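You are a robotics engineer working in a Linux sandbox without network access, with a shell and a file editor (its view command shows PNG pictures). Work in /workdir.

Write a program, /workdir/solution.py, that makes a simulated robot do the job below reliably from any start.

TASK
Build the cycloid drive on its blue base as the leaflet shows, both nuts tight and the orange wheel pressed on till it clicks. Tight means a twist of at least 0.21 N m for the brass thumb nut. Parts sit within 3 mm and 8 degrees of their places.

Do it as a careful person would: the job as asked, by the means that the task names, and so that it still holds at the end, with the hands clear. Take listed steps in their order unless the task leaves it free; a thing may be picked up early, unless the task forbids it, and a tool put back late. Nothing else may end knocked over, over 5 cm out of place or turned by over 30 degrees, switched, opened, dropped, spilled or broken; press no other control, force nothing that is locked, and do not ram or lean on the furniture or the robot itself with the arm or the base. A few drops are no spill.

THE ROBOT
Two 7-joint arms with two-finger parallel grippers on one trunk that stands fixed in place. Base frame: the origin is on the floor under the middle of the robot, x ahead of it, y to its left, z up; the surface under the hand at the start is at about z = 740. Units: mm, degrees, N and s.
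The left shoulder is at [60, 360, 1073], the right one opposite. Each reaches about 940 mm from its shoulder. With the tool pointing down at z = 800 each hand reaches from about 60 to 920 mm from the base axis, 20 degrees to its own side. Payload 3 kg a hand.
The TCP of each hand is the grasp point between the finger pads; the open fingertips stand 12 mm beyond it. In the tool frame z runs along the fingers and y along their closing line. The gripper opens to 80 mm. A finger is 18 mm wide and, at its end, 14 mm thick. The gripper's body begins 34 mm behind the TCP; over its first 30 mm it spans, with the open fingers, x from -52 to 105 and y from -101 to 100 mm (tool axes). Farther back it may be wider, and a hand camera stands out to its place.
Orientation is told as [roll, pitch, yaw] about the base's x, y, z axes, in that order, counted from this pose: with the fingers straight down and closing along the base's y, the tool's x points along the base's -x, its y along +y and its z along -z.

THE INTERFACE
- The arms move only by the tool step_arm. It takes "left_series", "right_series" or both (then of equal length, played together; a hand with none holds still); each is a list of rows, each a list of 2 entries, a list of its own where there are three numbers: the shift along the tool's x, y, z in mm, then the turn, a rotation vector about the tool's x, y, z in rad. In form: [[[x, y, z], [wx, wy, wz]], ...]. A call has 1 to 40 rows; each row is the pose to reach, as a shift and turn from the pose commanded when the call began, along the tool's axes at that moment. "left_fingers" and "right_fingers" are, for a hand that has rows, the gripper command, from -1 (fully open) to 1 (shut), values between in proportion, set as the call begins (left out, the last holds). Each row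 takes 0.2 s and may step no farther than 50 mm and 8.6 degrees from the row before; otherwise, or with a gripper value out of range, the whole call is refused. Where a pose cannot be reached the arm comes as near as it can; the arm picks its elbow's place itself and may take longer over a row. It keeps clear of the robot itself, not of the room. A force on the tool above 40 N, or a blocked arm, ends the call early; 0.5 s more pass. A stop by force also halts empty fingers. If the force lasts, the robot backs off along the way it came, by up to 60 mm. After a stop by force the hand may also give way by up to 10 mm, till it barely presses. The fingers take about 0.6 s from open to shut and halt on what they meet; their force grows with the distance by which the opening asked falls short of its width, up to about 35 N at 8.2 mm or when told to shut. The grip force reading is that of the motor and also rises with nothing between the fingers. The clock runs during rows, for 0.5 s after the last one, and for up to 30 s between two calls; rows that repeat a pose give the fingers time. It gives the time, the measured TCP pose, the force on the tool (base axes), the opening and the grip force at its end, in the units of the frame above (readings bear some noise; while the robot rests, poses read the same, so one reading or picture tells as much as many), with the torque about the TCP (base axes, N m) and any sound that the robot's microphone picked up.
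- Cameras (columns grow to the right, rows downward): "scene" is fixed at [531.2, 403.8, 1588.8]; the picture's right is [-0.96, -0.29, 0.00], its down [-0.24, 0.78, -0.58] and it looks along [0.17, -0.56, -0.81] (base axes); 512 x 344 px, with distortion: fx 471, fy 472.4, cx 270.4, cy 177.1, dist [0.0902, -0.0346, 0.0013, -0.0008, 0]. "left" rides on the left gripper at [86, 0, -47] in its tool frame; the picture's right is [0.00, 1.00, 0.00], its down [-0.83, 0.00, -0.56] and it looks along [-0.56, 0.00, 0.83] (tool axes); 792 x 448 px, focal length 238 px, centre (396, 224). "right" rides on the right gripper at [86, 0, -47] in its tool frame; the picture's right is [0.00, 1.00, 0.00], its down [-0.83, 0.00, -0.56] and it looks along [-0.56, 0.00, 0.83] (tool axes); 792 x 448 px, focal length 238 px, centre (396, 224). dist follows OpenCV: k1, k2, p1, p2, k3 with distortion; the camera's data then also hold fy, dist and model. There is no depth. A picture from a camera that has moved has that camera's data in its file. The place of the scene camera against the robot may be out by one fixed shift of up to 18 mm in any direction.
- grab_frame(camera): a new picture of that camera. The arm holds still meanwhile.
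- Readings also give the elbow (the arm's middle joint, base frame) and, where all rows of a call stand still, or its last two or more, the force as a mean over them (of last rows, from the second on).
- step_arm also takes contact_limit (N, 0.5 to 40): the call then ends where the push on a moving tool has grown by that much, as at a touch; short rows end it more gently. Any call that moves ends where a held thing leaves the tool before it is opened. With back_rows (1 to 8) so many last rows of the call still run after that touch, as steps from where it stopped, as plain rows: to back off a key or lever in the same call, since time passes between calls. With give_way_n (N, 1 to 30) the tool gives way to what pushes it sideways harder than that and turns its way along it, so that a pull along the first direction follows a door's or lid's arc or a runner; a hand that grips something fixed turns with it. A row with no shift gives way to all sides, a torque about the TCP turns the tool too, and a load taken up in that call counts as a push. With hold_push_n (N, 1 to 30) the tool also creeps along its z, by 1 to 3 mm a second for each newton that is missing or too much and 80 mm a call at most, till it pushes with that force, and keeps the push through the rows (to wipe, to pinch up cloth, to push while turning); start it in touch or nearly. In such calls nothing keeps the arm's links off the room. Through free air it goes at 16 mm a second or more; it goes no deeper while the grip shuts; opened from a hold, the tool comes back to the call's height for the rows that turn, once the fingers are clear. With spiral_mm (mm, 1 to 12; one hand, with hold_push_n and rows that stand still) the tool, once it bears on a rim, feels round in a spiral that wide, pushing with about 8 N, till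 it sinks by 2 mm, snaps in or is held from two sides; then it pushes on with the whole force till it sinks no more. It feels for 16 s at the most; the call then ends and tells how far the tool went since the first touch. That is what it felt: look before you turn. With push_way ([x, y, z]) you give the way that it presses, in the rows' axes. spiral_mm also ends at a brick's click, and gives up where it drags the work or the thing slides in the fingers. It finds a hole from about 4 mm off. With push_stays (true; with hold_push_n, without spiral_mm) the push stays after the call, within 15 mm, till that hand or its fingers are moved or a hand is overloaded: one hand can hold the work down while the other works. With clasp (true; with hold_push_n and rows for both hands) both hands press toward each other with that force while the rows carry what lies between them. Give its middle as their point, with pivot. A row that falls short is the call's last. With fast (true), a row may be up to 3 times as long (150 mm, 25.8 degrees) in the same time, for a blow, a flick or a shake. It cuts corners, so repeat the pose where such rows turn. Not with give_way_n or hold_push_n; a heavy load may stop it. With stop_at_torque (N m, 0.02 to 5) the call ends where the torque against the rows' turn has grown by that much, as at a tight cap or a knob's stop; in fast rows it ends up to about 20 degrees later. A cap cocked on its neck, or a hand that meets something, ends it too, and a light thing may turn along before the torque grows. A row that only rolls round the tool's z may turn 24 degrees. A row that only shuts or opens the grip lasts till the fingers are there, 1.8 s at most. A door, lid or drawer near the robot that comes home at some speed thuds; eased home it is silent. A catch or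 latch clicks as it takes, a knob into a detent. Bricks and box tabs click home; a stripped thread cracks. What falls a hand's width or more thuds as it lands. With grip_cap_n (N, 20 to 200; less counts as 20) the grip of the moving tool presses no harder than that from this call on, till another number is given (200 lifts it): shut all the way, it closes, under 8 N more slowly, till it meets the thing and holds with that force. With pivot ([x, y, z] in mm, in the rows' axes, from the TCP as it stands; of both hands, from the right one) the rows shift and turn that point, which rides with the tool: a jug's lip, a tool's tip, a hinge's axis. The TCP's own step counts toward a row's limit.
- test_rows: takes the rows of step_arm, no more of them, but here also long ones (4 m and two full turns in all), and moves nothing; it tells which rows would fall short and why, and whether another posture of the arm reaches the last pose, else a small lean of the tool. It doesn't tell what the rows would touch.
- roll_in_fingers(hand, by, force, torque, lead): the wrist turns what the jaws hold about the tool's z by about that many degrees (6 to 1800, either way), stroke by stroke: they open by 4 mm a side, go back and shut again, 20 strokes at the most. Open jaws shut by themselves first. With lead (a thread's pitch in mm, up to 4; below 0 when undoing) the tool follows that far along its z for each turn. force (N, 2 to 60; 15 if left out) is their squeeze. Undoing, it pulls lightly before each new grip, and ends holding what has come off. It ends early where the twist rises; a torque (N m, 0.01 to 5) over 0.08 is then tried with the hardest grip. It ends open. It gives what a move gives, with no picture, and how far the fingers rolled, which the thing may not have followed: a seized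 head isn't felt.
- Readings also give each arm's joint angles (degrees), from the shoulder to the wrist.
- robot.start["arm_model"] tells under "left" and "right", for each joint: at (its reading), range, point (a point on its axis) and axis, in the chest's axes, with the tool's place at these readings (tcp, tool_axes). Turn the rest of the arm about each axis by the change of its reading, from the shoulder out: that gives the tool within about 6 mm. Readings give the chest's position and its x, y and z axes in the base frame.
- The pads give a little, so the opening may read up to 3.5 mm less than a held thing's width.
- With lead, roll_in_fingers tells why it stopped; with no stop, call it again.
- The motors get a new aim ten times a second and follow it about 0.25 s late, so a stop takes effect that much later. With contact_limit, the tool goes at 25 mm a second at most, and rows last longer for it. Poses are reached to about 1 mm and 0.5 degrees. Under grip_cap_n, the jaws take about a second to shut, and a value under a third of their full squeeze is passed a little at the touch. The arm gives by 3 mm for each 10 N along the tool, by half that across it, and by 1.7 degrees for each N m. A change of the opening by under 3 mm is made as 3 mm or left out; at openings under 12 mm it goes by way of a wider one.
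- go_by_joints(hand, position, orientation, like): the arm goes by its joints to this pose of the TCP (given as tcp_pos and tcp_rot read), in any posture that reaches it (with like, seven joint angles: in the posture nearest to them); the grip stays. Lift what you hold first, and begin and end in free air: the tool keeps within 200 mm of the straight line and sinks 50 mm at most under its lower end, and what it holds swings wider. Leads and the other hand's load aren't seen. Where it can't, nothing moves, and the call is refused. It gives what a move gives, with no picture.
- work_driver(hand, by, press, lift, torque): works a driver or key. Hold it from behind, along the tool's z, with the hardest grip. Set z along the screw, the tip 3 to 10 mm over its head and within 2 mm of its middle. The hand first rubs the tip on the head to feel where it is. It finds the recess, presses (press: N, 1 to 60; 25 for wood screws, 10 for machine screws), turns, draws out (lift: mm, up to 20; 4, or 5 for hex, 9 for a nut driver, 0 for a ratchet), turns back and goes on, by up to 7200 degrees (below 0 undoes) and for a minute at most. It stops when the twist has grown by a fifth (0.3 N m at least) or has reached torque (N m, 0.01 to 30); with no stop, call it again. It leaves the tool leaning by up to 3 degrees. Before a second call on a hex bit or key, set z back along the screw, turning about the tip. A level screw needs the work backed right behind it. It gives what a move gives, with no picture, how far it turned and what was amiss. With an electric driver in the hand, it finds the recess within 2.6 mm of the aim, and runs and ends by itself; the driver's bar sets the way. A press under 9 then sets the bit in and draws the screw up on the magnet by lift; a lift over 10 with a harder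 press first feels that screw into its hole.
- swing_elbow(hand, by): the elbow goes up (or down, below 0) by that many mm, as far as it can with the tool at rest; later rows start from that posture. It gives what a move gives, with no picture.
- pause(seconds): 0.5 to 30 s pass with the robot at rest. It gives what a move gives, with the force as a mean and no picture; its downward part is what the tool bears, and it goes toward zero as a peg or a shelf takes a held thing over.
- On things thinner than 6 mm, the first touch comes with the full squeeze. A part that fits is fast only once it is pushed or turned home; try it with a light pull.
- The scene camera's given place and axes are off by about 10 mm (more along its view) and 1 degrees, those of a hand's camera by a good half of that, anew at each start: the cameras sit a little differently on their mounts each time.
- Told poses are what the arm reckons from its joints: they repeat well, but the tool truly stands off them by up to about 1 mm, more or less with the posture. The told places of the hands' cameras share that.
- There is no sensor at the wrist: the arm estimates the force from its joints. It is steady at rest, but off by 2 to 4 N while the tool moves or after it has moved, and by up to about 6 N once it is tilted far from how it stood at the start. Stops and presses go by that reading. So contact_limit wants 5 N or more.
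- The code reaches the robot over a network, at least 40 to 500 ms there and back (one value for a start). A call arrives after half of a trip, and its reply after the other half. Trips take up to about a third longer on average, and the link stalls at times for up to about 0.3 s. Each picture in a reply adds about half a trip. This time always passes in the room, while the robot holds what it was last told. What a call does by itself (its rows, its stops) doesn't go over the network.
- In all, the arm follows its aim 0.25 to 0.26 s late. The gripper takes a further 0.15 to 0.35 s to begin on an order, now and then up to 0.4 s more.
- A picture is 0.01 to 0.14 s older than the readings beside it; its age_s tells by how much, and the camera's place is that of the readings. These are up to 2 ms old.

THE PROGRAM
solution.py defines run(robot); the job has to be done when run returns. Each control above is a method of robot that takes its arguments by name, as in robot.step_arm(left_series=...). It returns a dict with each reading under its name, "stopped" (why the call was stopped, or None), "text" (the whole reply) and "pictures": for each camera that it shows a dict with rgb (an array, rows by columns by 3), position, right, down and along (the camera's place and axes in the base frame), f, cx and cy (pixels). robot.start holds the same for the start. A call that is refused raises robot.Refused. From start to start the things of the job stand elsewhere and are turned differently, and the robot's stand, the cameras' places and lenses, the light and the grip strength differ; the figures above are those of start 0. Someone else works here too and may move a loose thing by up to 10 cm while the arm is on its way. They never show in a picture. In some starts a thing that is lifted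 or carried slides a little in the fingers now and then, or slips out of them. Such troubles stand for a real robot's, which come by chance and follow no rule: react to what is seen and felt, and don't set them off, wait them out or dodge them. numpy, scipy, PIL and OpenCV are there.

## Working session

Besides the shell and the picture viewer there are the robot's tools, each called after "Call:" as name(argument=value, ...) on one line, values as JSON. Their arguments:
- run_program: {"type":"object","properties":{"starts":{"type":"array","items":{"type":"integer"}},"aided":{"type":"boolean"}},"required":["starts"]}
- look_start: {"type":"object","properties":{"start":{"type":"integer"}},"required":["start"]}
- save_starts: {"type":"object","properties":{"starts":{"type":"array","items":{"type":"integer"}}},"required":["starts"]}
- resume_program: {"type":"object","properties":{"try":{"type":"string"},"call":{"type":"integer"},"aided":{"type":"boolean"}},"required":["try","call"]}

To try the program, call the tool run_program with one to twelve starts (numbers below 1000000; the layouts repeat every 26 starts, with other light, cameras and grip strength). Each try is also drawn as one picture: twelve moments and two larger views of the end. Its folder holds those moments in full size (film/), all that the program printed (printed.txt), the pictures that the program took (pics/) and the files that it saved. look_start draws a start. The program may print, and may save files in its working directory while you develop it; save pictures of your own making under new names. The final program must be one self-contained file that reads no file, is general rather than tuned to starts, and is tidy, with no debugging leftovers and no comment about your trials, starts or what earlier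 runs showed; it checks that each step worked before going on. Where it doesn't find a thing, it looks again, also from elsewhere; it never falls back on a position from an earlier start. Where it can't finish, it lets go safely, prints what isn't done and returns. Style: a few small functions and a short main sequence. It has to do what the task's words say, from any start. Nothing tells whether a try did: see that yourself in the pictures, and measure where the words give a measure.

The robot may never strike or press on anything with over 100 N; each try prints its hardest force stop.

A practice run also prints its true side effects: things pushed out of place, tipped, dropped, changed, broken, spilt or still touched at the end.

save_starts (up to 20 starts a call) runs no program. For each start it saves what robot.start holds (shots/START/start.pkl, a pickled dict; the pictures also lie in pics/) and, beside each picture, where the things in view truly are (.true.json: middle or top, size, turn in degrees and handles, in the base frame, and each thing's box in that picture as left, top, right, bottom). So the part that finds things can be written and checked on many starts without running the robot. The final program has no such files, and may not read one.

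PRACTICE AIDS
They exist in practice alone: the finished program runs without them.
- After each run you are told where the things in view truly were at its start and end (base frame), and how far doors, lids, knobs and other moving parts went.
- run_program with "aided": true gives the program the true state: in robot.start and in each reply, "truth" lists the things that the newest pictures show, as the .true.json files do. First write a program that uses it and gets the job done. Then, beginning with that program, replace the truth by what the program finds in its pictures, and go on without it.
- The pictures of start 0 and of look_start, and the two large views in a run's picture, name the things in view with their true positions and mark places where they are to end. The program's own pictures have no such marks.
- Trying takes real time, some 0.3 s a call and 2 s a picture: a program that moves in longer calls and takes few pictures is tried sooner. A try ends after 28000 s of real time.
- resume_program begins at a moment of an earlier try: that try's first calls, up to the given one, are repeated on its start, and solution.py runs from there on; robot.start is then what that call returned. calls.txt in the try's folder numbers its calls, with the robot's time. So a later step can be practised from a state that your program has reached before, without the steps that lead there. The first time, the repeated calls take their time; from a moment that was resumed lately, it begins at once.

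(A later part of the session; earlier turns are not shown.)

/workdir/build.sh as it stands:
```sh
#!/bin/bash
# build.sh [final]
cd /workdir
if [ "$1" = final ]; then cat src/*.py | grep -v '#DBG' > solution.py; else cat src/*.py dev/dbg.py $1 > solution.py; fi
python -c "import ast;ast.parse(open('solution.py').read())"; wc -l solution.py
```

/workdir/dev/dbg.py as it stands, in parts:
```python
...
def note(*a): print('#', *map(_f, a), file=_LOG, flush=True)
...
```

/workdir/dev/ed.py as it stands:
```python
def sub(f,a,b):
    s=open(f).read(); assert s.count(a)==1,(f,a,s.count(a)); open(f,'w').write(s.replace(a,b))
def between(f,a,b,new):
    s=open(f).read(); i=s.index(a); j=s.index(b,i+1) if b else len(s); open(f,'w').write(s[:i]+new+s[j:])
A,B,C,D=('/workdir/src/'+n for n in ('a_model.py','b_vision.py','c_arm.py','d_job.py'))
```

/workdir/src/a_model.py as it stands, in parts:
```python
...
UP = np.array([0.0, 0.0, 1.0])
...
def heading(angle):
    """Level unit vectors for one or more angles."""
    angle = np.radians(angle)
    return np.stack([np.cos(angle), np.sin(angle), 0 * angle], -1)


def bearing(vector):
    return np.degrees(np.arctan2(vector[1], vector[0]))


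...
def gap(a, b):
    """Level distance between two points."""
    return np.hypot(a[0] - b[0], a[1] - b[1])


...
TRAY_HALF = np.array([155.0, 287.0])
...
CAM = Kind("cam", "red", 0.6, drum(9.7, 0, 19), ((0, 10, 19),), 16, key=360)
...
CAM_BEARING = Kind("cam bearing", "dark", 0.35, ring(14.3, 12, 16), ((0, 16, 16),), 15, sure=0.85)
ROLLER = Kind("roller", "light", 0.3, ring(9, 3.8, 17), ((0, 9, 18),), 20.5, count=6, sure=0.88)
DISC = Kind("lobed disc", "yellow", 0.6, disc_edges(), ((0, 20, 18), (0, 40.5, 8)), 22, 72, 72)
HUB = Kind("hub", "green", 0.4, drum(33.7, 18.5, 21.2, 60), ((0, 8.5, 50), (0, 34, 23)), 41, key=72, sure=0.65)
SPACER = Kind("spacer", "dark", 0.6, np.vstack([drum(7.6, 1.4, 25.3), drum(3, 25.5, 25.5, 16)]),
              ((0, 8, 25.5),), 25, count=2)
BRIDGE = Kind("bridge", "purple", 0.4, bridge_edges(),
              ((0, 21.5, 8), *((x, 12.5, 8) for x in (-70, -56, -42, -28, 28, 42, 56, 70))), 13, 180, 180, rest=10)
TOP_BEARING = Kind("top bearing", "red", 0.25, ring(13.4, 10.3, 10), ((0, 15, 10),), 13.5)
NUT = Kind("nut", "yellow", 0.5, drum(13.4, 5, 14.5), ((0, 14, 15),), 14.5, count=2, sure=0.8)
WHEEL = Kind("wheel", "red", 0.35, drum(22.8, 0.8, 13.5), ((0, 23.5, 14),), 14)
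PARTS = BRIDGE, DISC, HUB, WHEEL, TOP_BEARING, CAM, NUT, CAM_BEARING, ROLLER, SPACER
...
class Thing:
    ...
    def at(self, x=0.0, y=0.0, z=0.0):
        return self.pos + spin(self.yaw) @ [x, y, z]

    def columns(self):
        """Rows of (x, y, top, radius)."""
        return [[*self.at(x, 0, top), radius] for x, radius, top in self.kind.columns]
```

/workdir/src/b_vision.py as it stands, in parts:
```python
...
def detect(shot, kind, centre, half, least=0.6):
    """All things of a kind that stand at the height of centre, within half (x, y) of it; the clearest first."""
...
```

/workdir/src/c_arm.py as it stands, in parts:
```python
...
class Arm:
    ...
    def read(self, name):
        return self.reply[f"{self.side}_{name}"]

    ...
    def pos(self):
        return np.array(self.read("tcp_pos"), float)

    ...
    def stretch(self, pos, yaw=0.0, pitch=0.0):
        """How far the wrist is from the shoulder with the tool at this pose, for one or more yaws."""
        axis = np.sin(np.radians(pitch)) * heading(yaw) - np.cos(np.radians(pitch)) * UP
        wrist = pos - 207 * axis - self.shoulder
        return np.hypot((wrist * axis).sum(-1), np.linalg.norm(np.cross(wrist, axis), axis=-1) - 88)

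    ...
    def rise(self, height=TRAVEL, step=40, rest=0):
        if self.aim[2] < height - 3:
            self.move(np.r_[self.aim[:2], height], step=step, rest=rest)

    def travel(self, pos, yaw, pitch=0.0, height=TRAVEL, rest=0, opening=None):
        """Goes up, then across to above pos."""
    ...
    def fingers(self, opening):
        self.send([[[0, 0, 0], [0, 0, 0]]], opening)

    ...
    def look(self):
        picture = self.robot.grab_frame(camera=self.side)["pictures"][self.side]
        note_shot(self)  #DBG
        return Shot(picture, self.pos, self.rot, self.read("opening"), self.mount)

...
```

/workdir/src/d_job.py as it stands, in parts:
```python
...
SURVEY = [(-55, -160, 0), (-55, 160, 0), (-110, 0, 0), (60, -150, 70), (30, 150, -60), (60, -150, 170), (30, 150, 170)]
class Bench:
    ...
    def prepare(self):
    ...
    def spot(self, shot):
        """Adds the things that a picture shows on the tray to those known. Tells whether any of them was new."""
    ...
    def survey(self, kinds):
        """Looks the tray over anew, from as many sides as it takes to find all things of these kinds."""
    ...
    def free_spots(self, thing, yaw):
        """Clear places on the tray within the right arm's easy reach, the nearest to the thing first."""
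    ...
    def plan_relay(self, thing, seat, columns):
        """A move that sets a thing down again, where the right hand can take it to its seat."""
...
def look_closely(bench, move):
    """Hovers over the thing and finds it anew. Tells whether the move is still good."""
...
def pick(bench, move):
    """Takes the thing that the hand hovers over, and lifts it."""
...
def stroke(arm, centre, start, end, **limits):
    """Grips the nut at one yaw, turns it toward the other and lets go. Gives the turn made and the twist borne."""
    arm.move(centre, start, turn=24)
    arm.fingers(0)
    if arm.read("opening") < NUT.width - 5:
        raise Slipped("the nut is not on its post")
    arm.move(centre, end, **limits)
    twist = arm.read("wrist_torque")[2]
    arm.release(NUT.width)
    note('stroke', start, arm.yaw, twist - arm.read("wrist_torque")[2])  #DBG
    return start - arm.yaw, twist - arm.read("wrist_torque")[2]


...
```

```bash
cd /workdir && python - <<'EOF'
exec(open('dev/ed.py').read())
sub(D,"    arm.move(centre, end, **limits)\n","    arm.move(centre - (start - end) / 360 * UP, end, **limits)\n")
EOF
grep -A12 "MOUNT nut \[ 0" runs/017_start15/log.txt >/dev/null; grep screw_down runs/017_start15/log.txt | tail -5 | cut -c1-120
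cat > dev/x2.py <<'EOF'

def build(bench):
    bench.prepare(); arm = bench.right
    INV = {'ring roller': ROLLER, 'bridge spacer': SPACER, 'eccentric cam': CAM, 'cam bearing': CAM_BEARING, 'lobed disc': DISC, 'output hub': HUB, 'bearing bridge': BRIDGE, 'top bearing': TOP_BEARING, 'brass thumb nut': NUT, 'output wheel': WHEEL}
    def near(kind, p): return [(x['centre'], x['tilt'], x['yaw']) for x in _N[1] if INV.get(x['name']) is kind and gap(x['centre'], p) < 110]
    for kind in (WHEEL, TOP_BEARING):
        t = [t for t in bench.loose if t.kind is kind][0]; spot = [s for s in bench.free_spots(t, 0) if gap(s.pos, t.pos) > 20][0]
        arm.travel(t.pos, 0, opening=0); top = t.at(z=kind.columns[0][2] + 12)
        arm.move(top + 10 * UP, rest=2); arm.move(top - 2 * UP, step=3, contact_limit=6)
        arm.move(arm.aim + spot.pos - t.pos, step=4, hold_push_n=6); arm.rise(rest=2); arm.fingers(80); shot = arm.look()
        note('DRAG', t, spot.pos, near(kind, t.pos), [x.pos for x in detect(shot, kind, bench.tray.pos, TRAY_HALF, kind.sure)])
    bench.survey(PARTS)
    for k, kind in enumerate((CAM, SPACER, ROLLER, NUT, SPACER, ROLLER, CAM_BEARING, TOP_BEARING, WHEEL, DISC, HUB)):
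        things = [t for t in bench.loose if t.kind is kind]
        for t in sorted(things, key=lambda t: arm.stretch(t.pos)):
            move = bench.plan_relay(t, Thing(TOP_BEARING, bench.base.at(0, 0, 60)), bench.columns(t))
            if move and (look_closely(bench, move) or t in bench.loose and look_closely(bench, move)):
                a = move.arm
                try: pick(bench, move)
                except Slipped: a.fingers(60); a.rise(); break
                a.held = None; p = a.aim.copy(); way = heading(bearing(bench.base.pos - p))
                a.move(p + (way * 70 if (k + int(bench.base.pos[1] / 25)) % 2 else 3 * UP), step=25, opening=kind.width + 6)
                a.travel(p, a.yaw, rest=2, opening=80); a.look(); note('DROP', kind.name, t.pos, move.pitch, (k + int(bench.base.pos[1] / 25)) % 2, near(kind, p))
                break
    arm = bench.arm(bench.right)
    for x, y, yaw in SURVEY:
        arm.travel(bench.tray.at(x, y), yaw, rest=2, opening=80); arm.look()
EOF
./build.sh dev/x2.py
```

```text
518 817.8 r screw_down 1 {'fast': 1} [789.6, -6.5, 845.5] [-0.2, 7.9, -131.6] F [-0.6, 1.2, 0.7] Tz -0.07 o 35.6 0.1 ['s
519 819.1 r screw_down 1 {'fingers': 1.0} [789.6, -6.3, 845.7] [-0.2, 8.0, -131.6] F [0.1, 2.4, -0.2] Tz -0.15 o 27.3 37
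520 820.2 r screw_down 4 {'stop_at': 0.3, 'fast': 1} [789.6, -6.1, 845.4] [0.0, 7.9, -151.6] F [1.8, 1.5, 1.8] Tz -0.31 
522 822.9 r screw_down 1 {'fast': 1} [789.2, -6.6, 845.2] [-0.3, 7.9, -131.4] F [-0.7, 1.1, 2.5] Tz -0.13 o 35.6 0.1 ['s
523 824.2 r screw_down 1 {'fingers': 1.0} [789.3, -6.8, 845.8] [-0.2, 8.0, -131.4] F [-2.5, 1.4, 2.4] Tz -0.06 o 27.0 38
1120 solution.py
```

Call:
run_program(starts=[11,8,0,14], aided=true)

```text
start 11: the program ran to its end; ended at 310 s after 189 calls; force stops 0; side effects: none; picture: runs/020_start11/film.png
truly, at the start (base frame, mm): ring roller middle [845.0, 65.0, 755.0], turned -90.0 degrees; ring roller middle [845.0, 13.0, 755.0], turned -90.0 degrees; ring roller middle [845.0, -39.0, 755.0], turned -90.0 degrees; ring roller middle [793.0, 65.0, 755.0], turned -90.0 degrees; ring roller middle [793.0, 13.0, 755.0], turned -90.0 degrees; ring roller middle [793.0, -39.0, 755.0], turned -90.0 degrees; bridge spacer middle [735.0, 65.0, 759.0], turned -90.0 degrees; bridge spacer middle [735.0, 13.0, 759.0], turned -90.0 degrees; eccentric cam middle [735.0, -39.0, 755.0], turned -90.0 degrees; cam bearing middle [635.0, 60.0, 754.0], turned 180.0 degrees; lobed disc middle [818.0, -376.0, 755.0], turned -75.0 degrees; output hub middle [717.0, -375.0, 771.0], turned -90.0 degrees; bearing bridge middle [640.0, -175.0, 760.0], turned -90.0 degrees; top bearing middle [643.0, -331.0, 751.0], turned 64.0 degrees; brass thumb nut middle [630.0, 0.0, 753.0], turned 180.0 degrees; brass thumb nut middle [670.0, -50.0, 753.0], turned 180.0 degrees
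truly, at the end (base frame, mm): ring roller middle [845.0, 65.0, 755.0], turned -90.0 degrees; ring roller middle [845.0, 13.0, 755.0], turned -90.0 degrees; ring roller middle [845.0, -39.0, 755.0], turned -90.0 degrees; ring roller middle [793.0, 65.0, 755.0], turned -90.0 degrees; ring roller middle [793.0, 13.0, 755.0], turned -90.0 degrees; ring roller middle [795.0, -35.0, 755.0], turned 179.0 degrees; bridge spacer middle [735.0, 65.0, 759.0], turned -90.0 degrees; bridge spacer middle [742.0, -7.0, 759.0], turned -91.0 degrees; eccentric cam middle [735.0, -39.0, 755.0], turned -88.0 degrees; cam bearing middle [635.0, 60.0, 754.0], turned -174.0 degrees; lobed disc middle [810.0, -331.0, 755.0], turned -75.0 degrees; output hub middle [717.0, -376.0, 771.0], turned -90.0 degrees; bearing bridge middle [640.0, -175.0, 760.0], turned -90.0 degrees; top bearing middle [674.0, -288.0, 751.0], turned 64.0 degrees; brass thumb nut middle [643.0, -12.0, 753.0], turned -180.0 degrees; brass thumb nut middle [670.0, -50.0, 753.0], turned 180.0 degrees
The drive is built.

start 8: the program ran to its end; ended at 232 s after 169 calls; force stops 0; side effects: none; picture: runs/020_start8/film.png
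truly, at the start (base frame, mm): ring roller middle [845.0, -35.0, 755.0], turned -90.0 degrees; ring roller middle [845.0, -87.0, 755.0], turned -90.0 degrees; ring roller middle [845.0, -139.0, 755.0], turned -90.0 degrees; ring roller middle [793.0, -35.0, 755.0], turned -90.0 degrees; ring roller middle [793.0, -87.0, 755.0], turned -90.0 degrees; ring roller middle [793.0, -139.0, 755.0], turned -90.0 degrees; bridge spacer middle [735.0, -35.0, 759.0], turned -90.0 degrees; bridge spacer middle [735.0, -87.0, 759.0], turned -90.0 degrees; eccentric cam middle [735.0, -139.0, 755.0], turned -90.0 degrees; cam bearing middle [635.0, -40.0, 754.0], turned 180.0 degrees; lobed disc middle [850.0, -462.0, 755.0], turned 130.0 degrees; output hub middle [717.0, -475.0, 771.0], turned -90.0 degrees; bearing bridge middle [640.0, -275.0, 760.0], turned -90.0 degrees; top bearing middle [717.0, -397.0, 751.0], turned -117.0 degrees; brass thumb nut middle [630.0, -100.0, 753.0], turned 180.0 degrees; brass thumb nut middle [670.0, -150.0, 753.0], turned 180.0 degrees
truly, at the end (base frame, mm): ring roller middle [845.0, -35.0, 755.0], turned -90.0 degrees; ring roller middle [845.0, -87.0, 755.0], turned -90.0 degrees; ring roller middle [845.0, -139.0, 755.0], turned -90.0 degrees; ring roller middle [793.0, -35.0, 755.0], turned -90.0 degrees; ring roller middle [780.0, -73.0, 755.0], turned -149.0 degrees; ring roller middle [786.0, -101.0, 755.0], turned -55.0 degrees; bridge spacer middle [735.0, -35.0, 759.0], turned -90.0 degrees; bridge spacer middle [747.0, -131.0, 759.0], turned -90.0 degrees; eccentric cam middle [746.0, -169.0, 755.0], turned -90.0 degrees; cam bearing middle [656.0, -73.0, 754.0], turned 179.0 degrees; lobed disc middle [851.0, -463.0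, 755.0], turned 130.0 degrees; output hub middle [717.0, -475.0, 771.0], turned -90.0 degrees; bearing bridge middle [640.0, -275.0, 760.0], turned -90.0 degrees; top bearing middle [709.0, -390.0, 751.0], turned -117.0 degrees; brass thumb nut middle [630.0, -101.0, 753.0], turned 180.0 degrees; brass thumb nut middle [670.0, -150.0, 753.0], turned 180.0 degrees
The drive is built.

start 0: the program ran to its end; ended at 265 s after 186 calls; force stops 1, the hardest at 40 N; side effects: none; picture: runs/020_start0/film.png
truly, at the start (base frame, mm): ring roller middle [845.0, 115.0, 755.0], turned -90.0 degrees; ring roller middle [845.0, 63.0, 755.0], turned -90.0 degrees; ring roller middle [845.0, 11.0, 755.0], turned -90.0 degrees; ring roller middle [793.0, 115.0, 755.0], turned -90.0 degrees; ring roller middle [793.0, 63.0, 755.0], turned -90.0 degrees; ring roller middle [793.0, 11.0, 755.0], turned -90.0 degrees; bridge spacer middle [735.0, 115.0, 759.0], turned -90.0 degrees; bridge spacer middle [735.0, 63.0, 759.0], turned -90.0 degrees; eccentric cam middle [735.0, 11.0, 755.0], turned -90.0 degrees; cam bearing middle [635.0, 110.0, 754.0], turned 180.0 degrees; lobed disc middle [841.0, -285.0, 755.0], turned -63.0 degrees; output hub middle [734.0, -258.0, 771.0], turned 2.0 degrees; bearing bridge middle [640.0, -125.0, 760.0], turned -90.0 degrees; top bearing middle [600.0, -241.0, 751.0], turned 93.0 degrees; brass thumb nut middle [630.0, 50.0, 753.0], turned 180.0 degrees; brass thumb nut middle [670.0, 0.0, 753.0], turned 180.0 degrees
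truly, at the end (base frame, mm): ring roller middle [845.0, 115.0, 755.0], turned -90.0 degrees; ring roller middle [845.0, 63.0, 755.0], turned -90.0 degrees; ring roller middle [845.0, 11.0, 755.0], turned -90.0 degrees; ring roller middle [793.0, 115.0, 755.0], turned -90.0 degrees; ring roller middle [793.0, 63.0, 755.0], turned -90.0 degrees; ring roller middle [802.0, 20.0, 755.0], turned -163.0 degrees; bridge spacer middle [735.0, 115.0, 759.0], turned -90.0 degrees; bridge spacer middle [763.0, 21.0, 754.0], turned -43.0 degrees; eccentric cam middle [739.0, -1.0, 755.0], turned -90.0 degrees; cam bearing middle [655.0, 80.0, 754.0], turned 180.0 degrees; lobed disc middle [841.0, -285.0, 755.0], turned -65.0 degrees; output hub middle [750.0, -202.0, 775.0], turned -15.0 degrees; bearing bridge middle [640.0, -125.0, 760.0], turned -90.0 degrees; top bearing middle [602.0, -243.0, 751.0], turned 94.0 degrees; brass thumb nut middle [630.0, 49.0, 753.0], turned 180.0 degrees; brass thumb nut middle [670.0, 0.0, 753.0], turned 180.0 degrees
The drive is built.

start 14: the program ran to its end; ended at 286 s after 185 calls; force stops 0; side effects: none; picture: runs/020_start14/film.png
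truly, at the start (base frame, mm): ring roller middle [845.0, 65.0, 755.0], turned -90.0 degrees; ring roller middle [845.0, 13.0, 755.0], turned -90.0 degrees; ring roller middle [845.0, -39.0, 755.0], turned -90.0 degrees; ring roller middle [793.0, 65.0, 755.0], turned -90.0 degrees; ring roller middle [793.0, 13.0, 755.0], turned -90.0 degrees; ring roller middle [793.0, -39.0, 755.0], turned -90.0 degrees; bridge spacer middle [735.0, 65.0, 759.0], turned -90.0 degrees; bridge spacer middle [735.0, 13.0, 759.0], turned -90.0 degrees; eccentric cam middle [735.0, -39.0, 755.0], turned -90.0 degrees; cam bearing middle [635.0, 60.0, 754.0], turned 180.0 degrees; lobed disc middle [818.0, -376.0, 755.0], turned -75.0 degrees; output hub middle [717.0, -417.0, 771.0], turned -9.0 degrees; bearing bridge middle [640.0, -175.0, 760.0], turned -90.0 degrees; top bearing middle [600.0, -307.0, 751.0], turned 140.0 degrees; brass thumb nut middle [630.0, 0.0, 753.0], turned 180.0 degrees; brass thumb nut middle [670.0, -50.0, 753.0], turned 180.0 degrees
truly, at the end (base frame, mm): ring roller middle [845.0, 65.0, 755.0], turned -90.0 degrees; ring roller middle [845.0, 13.0, 755.0], turned -90.0 degrees; ring roller middle [845.0, -39.0, 755.0], turned -90.0 degrees; ring roller middle [793.0, 65.0, 755.0], turned -90.0 degrees; ring roller middle [793.0, 13.0, 755.0], turned -90.0 degrees; ring roller middle [794.0, -58.0, 755.0], turned -90.0 degrees; bridge spacer middle [735.0, 65.0, 759.0], turned -90.0 degrees; bridge spacer middle [734.0, 3.0, 759.0], turned -90.0 degrees; eccentric cam middle [735.0, -39.0, 755.0], turned -90.0 degrees; cam bearing middle [635.0, 60.0, 754.0], turned 180.0 degrees; lobed disc middle [813.0, -328.0, 755.0], turned -75.0 degrees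; output hub middle [717.0, -416.0, 771.0], turned -10.0 degrees; bearing bridge middle [640.0, -175.0, 760.0], turned -90.0 degrees; top bearing middle [631.0, -287.0, 751.0], turned 140.0 degrees; brass thumb nut middle [600.0, 60.0, 753.0], turned -175.0 degrees; brass thumb nut middle [670.0, -50.0, 753.0], turned 180.0 degrees
The drive is built.
```

```bash
cd /workdir; for s in 11 8 0 14; do echo == $s; grep -E "^# (DRAG|DROP)" runs/020_start$s/log.txt | sed 's/\.0\b//g; s/array//g; s/# //' | cut -c1-210; done; grep -B3 -m1 "passed its limit" runs/020_start0/log.txt | cut -c1-200
```

```text
== 11
DRAG <wheel [ 607.79 -413.26  745.77] 0 s0.88> [ 626.83 -400.75  745.77] [] [([ 641.35, -393.22,  745.77])]
DRAG <top bearing [ 643.19 -331.16  745.77] 0 s1.00> [ 634.19 -313.24  745.77] [([639, -320, 751], 0, 64)] [([ 639.1 , -319.72,  745.77])]
DROP cam [733.93 -38.66 745.77] 0 0 [([735, -39, 755], 0, -88)]
DROP spacer [733.53  13.28 745.77] 0 1 [([735, 65, 759], 0, -90), ([741, -8, 759], 0, -90)]
DROP roller [793.52 -39.37 745.77] -4 0 [([845, 13, 755], 0, -90), ([845, -39, 755], 0, -90), ([793, 65, 755], 0, -90), ([793, 13, 755], 0, -90), ([793, -39, 755], 0, -90)]
DROP nut [629.16  -0.68 745.77] 0 1 [([643, -12, 753], 0, -180), ([670, -50, 753], 0, 180)]
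DROP spacer [740.22  -8.02 745.77] 0 0 [([735, 65, 759], 0, -90), ([742, -7, 759], 0, -91)]
DROP roller [793.44 -39.29 745.77] -4 1 [([845, 13, 755], 0, -90), ([845, -39, 755], 0, -90), ([793, 65, 755], 0, -90), ([793, 13, 755], 0, -90), ([795, -35, 755], 90, 179)]
DROP cam bearing [634.49  59.29 745.77] 0 0 [([635, 60, 754], 0, -174)]
DROP top bearing [ 638.7  -319.71  745.77] 0 1 [([674, -288, 751], 0, 64)]
DROP wheel [ 640.81 -393.2   745.77] 0 0 []
DROP lobed disc [ 819.36 -375.    745.77] 0 1 [([810, -331, 755], 0, -75)]
DROP hub [ 716.52 -374.96  745.77] 0 0 [([717, -376, 771], 0, -90)]
== 8
DRAG <wheel [ 634.91 -480.77  746.09] 0 s0.94> [ 626.57 -501.83  746.09] [] [([ 632.82, -489.19,  746.09])]
DRAG <top bearing [ 717.36 -397.16  746.09] 0 s0.97> [ 698.2  -382.4   746.09] [([709, -390, 751], 0, -117)] [([ 709.  , -390.46,  746.09])]
DROP cam [ 734.61 -139.18  746.09] 0 1 [([746, -169, 755], 0, -90)]
DROP spacer [734.14 -86.92 746.09] 0 0 [([735, -35, 759], 0, -90), ([735, -87, 759], 0, -90)]
DROP roller [ 792.38 -138.69  746.09] 0 1 [([845, -87, 755], 0, -90), ([845, -139, 755], 0, -90), ([793, -35, 755], 0, -90), ([788, -70, 755], 90, -167), ([786, -101, 755], 90, -55)]
DROP nut [629.39 -99.77 746.09] 0 0 [([630, -101, 753], 0, 180), ([670, -150, 753], 0, 180)]
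DROP spacer [734.46 -86.71 746.09] 0 1 [([735, -35, 759], 0, -90), ([747, -131, 759], 0, -90)]
DROP cam bearing [635.07 -39.73 746.09] 0 1 [([656, -73, 754], 0, 179)]
DROP top bearing [ 708.45 -390.38  746.09] 0 0 [([709, -390, 751], 0, -117)]
DROP wheel [ 632.48 -489.09  746.09] 0 1 []
DROP lobed disc [ 848.41 -463.98  746.09] 4 0 [([851, -463, 755], 0, 130)]
== 0
DRAG <wheel [ 634.9  -382.54  745.32] 0 s0.91> [ 659.45 -368.2   745.32] [] [([ 645.54, -377.09,  745.32])]
DRAG <top bearing [ 600.16 -243.06  745.32] 0 s1.00> [ 618.54 -264.85  745.32] [([602, -243, 751], 0, 93)] [([ 602.12, -243.74,  745.32])]
DROP cam [734.85   9.69 745.32] 0 1 [([739, -1, 755], 0, -90)]
DROP spacer [735.18  62.44 745.32] -4 0 [([735, 115, 759], 0, -90), ([735, 63, 759], 0, -90)]
DROP roller [793.75  10.55 745.32] -12 1 [([845, 63, 755], 0, -90), ([845, 11, 755], 0, -90), ([793, 115, 755], 0, -90), ([793, 63, 755], 0, -90), ([802, 20, 755], 90, -163)]
DROP nut [630.1   48.17 745.32] 0 0 [([630, 49, 753], 0, 180), ([670, 0, 753], 0, 180)]
DROP spacer [736.37  61.99 745.32] -4 1 [([735, 115, 759], 0, -90), ([763, 21, 754], 90, -43)]
DROP roller [793.58  62.76 745.32] -4 0 [([845, 115, 755], 0, -90), ([845, 63, 755], 0, -90), ([845, 11, 755], 0, -90), ([793, 115, 755], 0, -90), ([793, 63, 755], 0, -90), ([802, 20, 755], 90, -163)]
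DROP cam bearing [635.37 107.88 745.32] 0 1 [([655, 80, 754], 0, 180)]
DROP top bearing [ 601.15 -243.79  745.32] 0 0 [([602, -243, 751], 0, 94)]
DROP wheel [ 645.38 -376.34  745.32] 0 1 []
DROP lobed disc [ 842.95 -285.2   745.32] 0 0 [([841, -285, 755], 0, -65)]
DROP hub [ 733.37 -259.39  745.32] 0 1 [([750, -202, 775], 9, -15)]
== 14
DRAG <wheel [ 613.09 -420.89  745.68] 0 s0.87> [ 626.54 -400.64  745.68] [] [([ 634.98, -363.54,  745.68])]
DRAG <top bearing [ 600.06 -307.08  745.68] 0 s1.00> [ 617.92 -297.15  745.68] [([605, -305, 751], 0, 140)] [([ 604.83, -304.46,  745.68])]
DROP cam [734.49 -38.72 745.69] 0 0 [([735, -39, 755], 0, -90)]
DROP spacer [733.73  13.41 745.69] 0 1 [([735, 65, 759], 0, -90), ([735, 3, 759], 0, -90)]
DROP roller [793.55 -39.16 745.69] -4 0 [([845, 13, 755], 0, -90), ([845, -39, 755], 0, -90), ([793, 65, 755], 0, -90), ([793, 13, 755], 0, -90), ([793, -38, 755], 0, -90)]
DROP nut [629.31  -0.74 745.68] 0 1 [([600, 60, 753], 180, -175), ([670, -50, 753], 0, 180)]
DROP spacer [733.57   2.84 745.69] 0 0 [([735, 65, 759], 0, -90), ([734, 3, 759], 0, -90)]
DROP roller [793.64 -38.58 745.69] -4 1 [([845, 13, 755], 0, -90), ([845, -39, 755], 0, -90), ([793, 65, 755], 0, -90), ([793, 13, 755], 0, -90), ([794, -58, 755], 0, -90)]
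DROP top bearing [ 604.23 -304.78  745.69] 0 1 [([631, -287, 751], 0, 140)]
DROP wheel [ 634.48 -363.53  745.68] 0 0 []
DROP lobed disc [ 819.49 -374.8   745.68] 0 1 [([813, -328, 755], 0, -75)]
DROP hub [ 716.27 -416.74  745.68] 0 0 [([717, -416, 771], 0, -10)]
23 40.8 r travel 3 {'fast': 1, 'fingers': 1.0} [600.3, -242.9, 900.8] [0.0, 0.2, -0.3] F [0.2, 0.3, -1.0] Tz -0.06 o 0.0 27.2 
24 42.4 r build 5  [600.4, -243.6, 777.0] [0.0, 0.2, -0.3] F [0.0, 0.5, -0.2] Tz 0.1 o 0.0 27.7 
25 44.1 r build 4 {'contact': 6} [600.9, -242.4, 767.9] [0.1, -0.2, 0.2] F [0.3, 0.2, 0.5] Tz 0.12 o 0.0 27.4 ["stopped in row 4 (right hand): the force on the tool changed by as much as was asked; th
26 45.4 r build 8 {'hold_pu': 6} [604.4, -246.5, 767.9] [0.1, -0.1, 0.2] F [0.7, 0.0, 2.3] Tz 0.0 o 0.0 0.5 ['stops so far: 1, the hardest at 40 N', 'stopped in row 4 (right hand): the force on the to
```

```bash
cd /workdir; cat build.sh; wc -l src/*.py; cat src/a_model.py
```

```text
#!/bin/bash
# build.sh [final]
cd /workdir
if [ "$1" = final ]; then cat src/*.py | grep -v '#DBG' > solution.py; else cat src/*.py dev/dbg.py $1 > solution.py; fi
python -c "import ast;ast.parse(open('solution.py').read())"; wc -l solution.py
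  152 src/a_model.py
  243 src/b_vision.py
  225 src/c_arm.py
  442 src/d_job.py
 1062 total
"""Builds the cycloid drive on its blue base, in the order of the leaflet.

Lengths are in mm, angles in degrees, forces in N and torques in N m.
"""
from dataclasses import dataclass, replace

import cv2
import numpy as np
from scipy.ndimage import maximum_filter1d
from scipy.optimize import least_squares
from scipy.spatial.transform import Rotation

UP = np.array([0.0, 0.0, 1.0])


class Trouble(Exception):
    """A step did not work and cannot be put right."""


def spin(yaw, pitch=0.0):
    """Turn about the vertical, after a lean that swings a downward axis ahead."""
    return Rotation.from_euler("ZY", [yaw, -pitch], degrees=True).as_matrix()


def heading(angle):
    """Level unit vectors for one or more angles."""
    angle = np.radians(angle)
    return np.stack([np.cos(angle), np.sin(angle), 0 * angle], -1)


def bearing(vector):
    return np.degrees(np.arctan2(vector[1], vector[0]))


def wrap(angle, period=360):
    return (angle + period / 2) % period - period / 2


def gap(a, b):
    """Level distance between two points."""
    return np.hypot(a[0] - b[0], a[1] - b[1])


# ---------------------------------------------------------------- the kit

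TABLE = 740
STAND = 50           # from the tray's floor to the top of the blue plate
TRAY_HALF = np.array([155.0, 287.0])
PIN_CIRCLE, POST_SPAN, HOLE_CIRCLE, THROW = 46.0, 70.0, 28.4, 3.45
THREAD = 2150        # the turn that takes a nut from the tip of its post down to the bridge
TIGHT = 0.21


def wall(corners, low, high, count, closed=True):
    """Edge points (x, y, low, high, normal x, normal y) along a path with the thing on its left."""
    path = np.vstack([corners, corners[:1]]) if closed else np.array(corners, float)
    run = np.r_[0, np.cumsum(np.linalg.norm(np.diff(path, axis=0), axis=1))]
    at = (np.arange(count) + 0.5) / count * run[-1]
    here, behind, ahead = (np.c_[np.interp(at + d, run, path[:, 0]), np.interp(at + d, run, path[:, 1])]
                           for d in (0, -0.3, 0.3))
    way = (ahead - behind) / np.linalg.norm(ahead - behind, axis=1, keepdims=True)
    return np.c_[here, np.full(count, low), np.full(count, high), way[:, 1], -way[:, 0]]


def circle(radius, centre=(0, 0)):
    return np.reshape(radius, (-1, 1)) * heading(np.arange(360.0))[:, :2] + centre[:2]


def drum(radius, low, high, count=40):
    return wall(circle(radius), low, high, count)


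def hull(*shapes):
    return cv2.convexHull(np.vstack(shapes).astype(np.float32))[:, 0].astype(float)


def disc_edges():
    turn = np.arange(360.0)
    edges = wall((PIN_CIRCLE * heading(turn + 36) - THROW * heading(6 * turn + 36))[:, :2], 0, 8, 70)
    edges[:, :2] -= 9.5 * edges[:, 4:]
    return edges


def bridge_edges():
    bar = wall(hull(circle(11.8, (-70, 0)), circle(11.8, (70, 0))), 0, 8, 90)
    boss = drum(21.9, 0, 8)
    return np.vstack([bar[abs(bar[:, 0]) > 20], boss[abs(boss[:, 1]) > 14]])


def ring(outer, inner, height):
    return np.vstack([drum(outer, height, height, 32), wall(circle(inner)[::-1], height, height, 32)])


@dataclass(frozen=True, eq=False)
class Kind:
    name: str
    tone: str             # the colour that its edges enclose
    contrast: float       # the step in that tone which counts as a full edge
    edges: np.ndarray
    columns: tuple        # its bulk as upright cylinders (x, radius, top); the fingers take the first
    grip: float = 0       # height of the TCP over its foot
    period: float = 0     # after this turn its edges look the same; 0 if they are round
    key: float = 0        # after this turn it fits again; 0 if it fits any way round
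    count: int = 1
    rest: float = 0       # height of its foot over the tray
    sure: float = 0.75    # the share of its edges that has to show before it is believed in

    @property
    def width(self):
        return 2 * self.columns[0][1]

    @property
    def radius(self):
        return max(abs(x) + radius for x, radius, _ in self.columns)


TRAY = Kind("tray", "beige", 0.12, wall(TRAY_HALF * [[1, 1], [-1, 1], [-1, -1], [1, -1]], 0, 3, 100),
            ((0, 286, 0),), period=180)
BASE = Kind("base", "blue", 0.4, wall(hull(circle(56.6), circle(11.9, (0, 69.8)), circle(11.9, (0, -69.8))), -8, 0, 120),
            ((0, 82, 0),), period=180)
CAM = Kind("cam", "red", 0.6, drum(9.7, 0, 19), ((0, 10, 19),), 16, key=360)
CAM_HOLE = Kind("cam's hole", "dark", 0.3, wall(np.maximum(circle(3.9), [-2.6, -9]) - [THROW, 0], 19, 19, 30),
                ((0, 4, 19),), period=360)
CAM_BEARING = Kind("cam bearing", "dark", 0.35, ring(14.3, 12, 16), ((0, 16, 16),), 15, sure=0.85)
ROLLER = Kind("roller", "light", 0.3, ring(9, 3.8, 17), ((0, 9, 18),), 20.5, count=6, sure=0.88)
DISC = Kind("lobed disc", "yellow", 0.6, disc_edges(), ((0, 20, 18), (0, 40.5, 8)), 22, 72, 72)
HUB = Kind("hub", "green", 0.4, drum(33.7, 18.5, 21.2, 60), ((0, 8.5, 50), (0, 34, 23)), 41, key=72, sure=0.65)
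SPACER = Kind("spacer", "dark", 0.6, np.vstack([drum(7.6, 1.4, 25.3), drum(3, 25.5, 25.5, 16)]),
              ((0, 8, 25.5),), 25, count=2)
BRIDGE = Kind("bridge", "purple", 0.4, bridge_edges(),
              ((0, 21.5, 8), *((x, 12.5, 8) for x in (-70, -56, -42, -28, 28, 42, 56, 70))), 13, 180, 180, rest=10)
TOP_BEARING = Kind("top bearing", "red", 0.25, ring(13.4, 10.3, 10), ((0, 15, 10),), 13.5)
NUT = Kind("nut", "yellow", 0.5, drum(13.4, 5, 14.5), ((0, 14, 15),), 14.5, count=2, sure=0.8)
WHEEL = Kind("wheel", "red", 0.35, drum(22.8, 0.8, 13.5), ((0, 23.5, 14),), 14)
PARTS = BRIDGE, DISC, HUB, WHEEL, TOP_BEARING, CAM, NUT, CAM_BEARING, ROLLER, SPACER


@dataclass(eq=False)
class Thing:
    kind: Kind
    pos: np.ndarray       # the middle of its foot; of the base, the middle of the plate's top
    yaw: float = 0.0
    score: float = 0.0    # the share of its edges that a picture showed

    def at(self, x=0.0, y=0.0, z=0.0):
        return self.pos + spin(self.yaw) @ [x, y, z]

    def columns(self):
        """Rows of (x, y, top, radius)."""
        return [[*self.at(x, 0, top), radius] for x, radius, top in self.kind.columns]
```

```bash
cd /workdir; cat src/b_vision.py
```

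```text
# ---------------------------------------------------------------- seeing

CAMERA_PLACE = np.array([86.0, 0.0, -47.0])
CAMERA_AXES = np.array([[0, 1, 0], [-0.8271, 0, -0.5621], [-0.5621, 0, 0.8271]]).T
TONES = {
    "light": lambda r, g, b: np.minimum(np.minimum(r, g), b),
    "dark": lambda r, g, b: -np.maximum(np.maximum(r, g), b),
    "red": lambda r, g, b: r - np.maximum(g, b),
    "green": lambda r, g, b: g - np.maximum(r, b),
    "blue": lambda r, g, b: np.minimum(g, b) - r,
    "yellow": lambda r, g, b: np.minimum(r, g) - b,
    "purple": lambda r, g, b: np.minimum(r, b) - g,
    "beige": lambda r, g, b: np.clip(r - b, 0, 0.5),
}


def sample(image, pixels):
    flat = np.asarray(pixels, np.float32).reshape(-1, 2)
    padded = np.resize(flat, (len(flat) // 1024 + 1, 1024, 2))
    values = cv2.remap(image, padded, None, cv2.INTER_LINEAR, borderMode=cv2.BORDER_REPLICATE)
    return values.reshape(-1, *image.shape[2:])[:len(flat)].reshape(pixels.shape[:-1] + image.shape[2:])


class Shot:
    """A picture of a hand's camera, with the pose of the tool that it was taken from.

    mount is the camera's error: a shift and a turn in its own axes, and a zoom in per cent.
    """

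    def __init__(self, picture, pos, rot, opening, mount):
        self.rgb = cv2.GaussianBlur(picture["rgb"].astype(np.float32), (0, 0), 0.6)
        self.focal, self.centre = picture["f"], np.array([picture["cx"], picture["cy"]])
        self.pos, self.rot, self.opening, self.mount = pos, rot, opening, mount
        self.tones = {}

    def tone(self, name):
        if name not in self.tones:
            self.tones[name] = TONES[name](*cv2.split(np.log(self.rgb + 10)))
        return self.tones[name]

    @property
    def eye(self):
        return self.pos + self.rot @ (CAMERA_PLACE + CAMERA_AXES @ self.mount[:3])

    def project(self, points):
        axes = self.rot @ CAMERA_AXES @ Rotation.from_rotvec(self.mount[3:6], degrees=True).as_matrix()
        seen = (points - self.eye) @ axes
        zoom = self.focal * (1 + self.mount[6] / 100)
        return self.centre + zoom * seen[..., :2] / np.maximum(seen[..., 2:], 1)

    def shows(self, pixels):
        return (abs(pixels - self.centre) < self.centre - 4).all(-1)


def silhouette(shot, kind, pos, rot):
    """The edge points of a thing as the camera sees them, their outward normals and their tangents."""
    edges = kind.edges
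    eye = (shot.eye - pos) @ rot
    facing = ((eye[:2] - edges[:, :2]) * edges[:, 4:]).sum(1) > 0
    points = np.c_[edges[:, :2], np.where(facing, edges[:, 2], edges[:, 3])]
    normals = np.c_[edges[:, 4:], np.zeros(len(edges))]
    return pos + points @ rot.T, normals @ rot.T, np.cross(UP, normals) @ rot.T


def pad_edges(shot):
    """The same for the dark finger pads."""
    lines = [((9.13, 2, 10.17), (9.13, 7, 10.17), (0, 0, 1)), ((9.13, 9.45, 8), (9.13, 9.45, -4), (0, 1, 0)),
             ((7.5, 8.13, -5.29), (-6, 8.13, -5.29), (0, 1, 0)), ((-7.8, 1.5, -5.29), (-7.8, 6.5, -5.29), (-1, 0, 0))]
    rows = [(np.add(point, [0, shot.opening / 2, 0]) * side, np.multiply(out, side), np.subtract(b, a) * side / 10)
            for a, b, out in lines for side in ([1, 1, 1], [1, -1, 1]) for point in np.linspace(a, b, 8)]
    points, normals, tangents = np.transpose(rows, (1, 0, 2)) @ shot.rot.T
    return shot.pos + points, normals, tangents


def across(shot, points, normals, tangents):
    """Pixels of edge points, and the unit steps that cross the edges outward in the picture."""
    pixels = shot.project(points)
    steps = (shot.project(points + 0.1 * tangents) - pixels)[:, ::-1] * [1, -1]
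    steps *= np.sign(((shot.project(points + 0.1 * normals) - pixels) * steps).sum(1))[:, None]
    return pixels, steps / (np.linalg.norm(steps, axis=1, keepdims=True) + 1e-12)


def find_edges(shot, tone, contrast, edges, reach):
    """Where the edges really lie, within reach pixels: pixels, directions across, and how clearly each shows."""
    pixels, steps = across(shot, *edges)
    offsets = np.arange(-reach - 2.5, reach + 2.6, 0.25)
    lines = pixels[:, None] + offsets[:, None] * steps[:, None]
    tones, colours, offsets = sample(shot.tone(tone), lines), sample(shot.rgb, lines), offsets[5:-5]
    clear = np.clip((tones[:, :-10] - tones[:, 10:]) / contrast, 0, 1) * shot.shows(pixels)[:, None]
    slope = np.linalg.norm(colours[:, 3:-7] - colours[:, 7:-3], axis=2)
    best = np.argmax(clear * np.sqrt(slope) * np.exp(-0.5 * (offsets / reach) ** 2), 1)[:, None]
    crest = np.clip(slope - 0.6 * np.take_along_axis(slope, best, 1), 0, None) * (abs(offsets - offsets[best]) < 1.3)
    shift = (crest * offsets).sum(1) / (crest.sum(1) + 1e-9)
    return pixels + shift[:, None] * steps, steps, np.take_along_axis(clear, best, 1)[:, 0]


def fit_edges(model, guess, spread, reaches=(3, 2, 1.5)):
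    """Varies the numbers in guess, by about spread, till the model's edges lie on those in the pictures.

    model(numbers) lists (shot, tone, contrast, edges). Gives the numbers and the share of edges that fit.
    """
    guess, spread = np.array(guess, float), np.array(spread, float)
    change = np.zeros(len(guess))
    for reach in reaches:
        found = [find_edges(*part, reach) for part in model(guess + change * spread)]
        pixels, steps, clear = (np.concatenate(column) for column in zip(*found))

        def misses(change):
            now = np.concatenate([shot.project(edges[0]) for shot, _, _, edges in model(guess + change * spread)])
            return ((now - pixels) * steps).sum(1)

        def costs(change):
            miss = misses(change) / (0.25 * reach)
            return np.r_[np.sign(miss) * clear * np.sqrt(np.log1p(miss ** 2)), change]

        change = least_squares(costs, change, max_nfev=8).x
    return guess + change * spread, np.mean(clear * (abs(misses(change)) < 1.2))


def refine(shot, thing, spread=(3, 3, 0.01, 5), reaches=(3, 2, 1.5), riders=()):
    """The thing, moved (x, y, z, yaw) to where the picture shows it and the riders, given in its own axes."""
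    kind = thing.kind

    def model(x):
        rot = spin(x[3])
        return [(shot, t.kind.tone, t.kind.contrast, silhouette(shot, t.kind, x[:3] + rot @ t.pos, rot))
                for t in (Thing(kind, np.zeros(3)), *riders)]

    spread = np.multiply(spread, [1, 1, 1, kind.period > 0])
    x, score = fit_edges(model, [*thing.pos, thing.yaw], spread, reaches)
    return Thing(kind, x[:3], x[3], score)


def search(shot, thing, span, turn, finest=1.5):
    """The thing, moved to the best match within span mm and turn degrees, from coarse to fine."""
    kind, tone = thing.kind, shot.tone(thing.kind.tone)
    while span > finest:
        step = span / 5
        shifts = np.mgrid[-5:6, -5:6, 0:1].reshape(3, -1).T * step
        turn_step = np.degrees(step / kind.radius)
        tried = []
        for yaw in thing.yaw + (np.arange(-turn, turn + 1e-6, turn_step) if kind.period else np.zeros(1)):
            points, normals, _ = silhouette(shot, kind, thing.pos, spin(yaw))
            inner, outer = (shot.project(points + side * max(step, 1) * normals + shifts[:, None]) for side in (-1, 1))
            rise = (sample(tone, inner) - sample(tone, outer)) * shot.shows(inner) / kind.contrast
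            scores = np.tanh(rise).mean(1)
            tried.append(Thing(kind, thing.pos + shifts[scores.argmax()], yaw, scores.max()))
        thing = max(tried, key=lambda t: t.score)
        span, turn = 1.5 * step, 1.5 * turn_step
    return thing


def detect(shot, kind, centre, half, least=0.6):
    """All things of a kind that stand at the height of centre, within half (x, y) of it; the clearest first."""
    cell = max(1.5, kind.radius / 15)
    grid = centre + np.moveaxis(np.mgrid[-half[0]:half[0]:cell, -half[1]:half[1]:cell, 0:1][..., 0], 0, -1)
    pixels = shot.project(grid + kind.edges[:, 2:4].mean() * UP)
    tone = sample(shot.tone(kind.tone), pixels)
    tone = np.where(shot.shows(pixels), tone - np.median(tone), 0).astype(np.float32)
    if kind.edges[0, 2] == kind.edges[0, 3]:
        size = int(kind.radius / cell) + 2
        kernel = np.zeros((2 * size + 1, 2 * size + 1), np.float32)
        for side in (-1, 1):
            spots = np.round((kind.edges[:, :2] + side * kind.edges[:, 4:]) / cell).astype(int) + size
            np.add.at(kernel, tuple(spots.T), -side / len(spots))
        blobs, span = cv2.filter2D(tone, -1, kernel), 3
    else:
        blobs = cv2.GaussianBlur(tone, (0, 0), 0.6 * min(kind.radius, 130) / cell)
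        span = np.clip(0.5 * kind.radius, 7, 60)
    peaks = (blobs == cv2.dilate(blobs, np.ones((9, 9)))) & (blobs > 0.2 * kind.contrast)
    found = []
    for seed in grid[peaks][np.argsort(-blobs[peaks])][:30]:
        thing = search(shot, Thing(kind, seed), span, kind.period / 2)
        if thing.score > 0.6 * least:
            found.append(refine(shot, thing))
    found = sorted((t for t in found if t.score > least), key=lambda t: -t.score)
    return [t for i, t in enumerate(found) if all(gap(t.pos, u.pos) > kind.radius for u in found[:i])]


def cam_yaw(shot, cam):
    """The way from the cam's hole to its middle, or None if the hole doesn't show."""
    hole = search(shot, Thing(CAM_HOLE, cam.pos), 1.6, 180)
    hole = refine(shot, hole, (0.5, 0.5, 0.01, 20), (2, 1.5))
    way = cam.pos - hole.at(-THROW)
    return bearing(way) if hole.score > 0.7 and abs(np.linalg.norm(way) - THROW) < 1.2 else None


def pin_scores(shot, hub, yaws):
    """For each yaw of the hub, how plainly the sides of its bright pins show under the flange."""
    axes = hub.pos + HOLE_CIRCLE * heading(yaws[:, None] + 72.0 * np.arange(5))
    points = axes[:, :, None] + np.arange(2.0, 17)[:, None] * UP
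    sight = shot.eye - points
    under = points + sight * ((hub.pos[2] + 19 - points[..., 2:]) / sight[..., 2:]) - hub.pos
    open_view = np.linalg.norm(under[..., :2], axis=-1, keepdims=True) > 35
    side = np.cross(UP, sight)
    side /= np.linalg.norm(side, axis=-1, keepdims=True)
    steps = []
    for way in (-side, side):
        inner, outer = (np.log(sample(shot.rgb, shot.project(points + r * way)) + 10) for r in (2.4, 3.6))
        steps.append(np.linalg.norm(((inner - outer) * open_view).sum(2), axis=-1))
    scores = np.sqrt(steps[0] * steps[1]).sum(1) / (open_view.sum((1, 2, 3)) + 4)
    return scores / scores.mean()


def rough_mount(shot):
    """The camera's shift on its mount, from where it shows the finger pads."""
    points, normals, _ = pad_edges(shot)
    shifts = np.mgrid[-16:16:0.8, -16:16:0.8, -22:22:1.5].reshape(3, -1).T
    moved = points - (shifts @ (shot.rot @ CAMERA_AXES).T)[:, None]
    inner, outer = (sample(shot.tone("dark"), shot.project(moved + side * normals)) for side in (-1, 1))
    return shot.mount + np.r_[shifts[np.tanh((inner - outer) / 0.5).mean(1).argmax()], np.zeros(4)]


def fit_mount(shots, base, base_spread):
    """The camera's mount and the base, fitted together to the pads and the plate in several pictures."""

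    def model(x):
        parts = []
        for k, shot in enumerate(shots):
            shot.mount = x[:7]
            place = x[7:10] + x[11 + 3 * k:14 + 3 * k]
            parts += [(shot, "dark", 0.7, pad_edges(shot)),
                      (shot, BASE.tone, BASE.contrast, silhouette(shot, BASE, place, spin(x[10])))]
        return parts

    guess = np.r_[shots[0].mount, base.pos, base.yaw, np.zeros(3 * len(shots))]
    spread = np.r_[[5, 5, 5, 1, 1, 1, 0.3], base_spread, np.full(3 * len(shots), 0.1)]
    x, score = fit_edges(model, guess, spread, (8, 5, 3, 2, 1.5))
    return x[:7], Thing(BASE, x[7:10], x[10], score)



def find_tray(shots, base):
    """The tray that the base stands on: sought in the first picture, then fitted to all of them."""
    seeds = [Thing(TRAY, base.at(x, y, -STAND), base.yaw) for x in range(-100, 101, 50) for y in range(-150, 151, 50)]
    tray = max((search(shots[0], seed, 30, 4, 10) for seed in seeds), key=lambda t: t.score)

    def model(x):
        return [(shot, TRAY.tone, TRAY.contrast, silhouette(shot, TRAY, x[:3], spin(x[3]))) for shot in shots]

    x, _ = fit_edges(model, [*tray.pos, tray.yaw], (4, 4, 0.01, 1), (5, 3, 2))
    return Thing(TRAY, x[:3], x[3], tray.score)
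```

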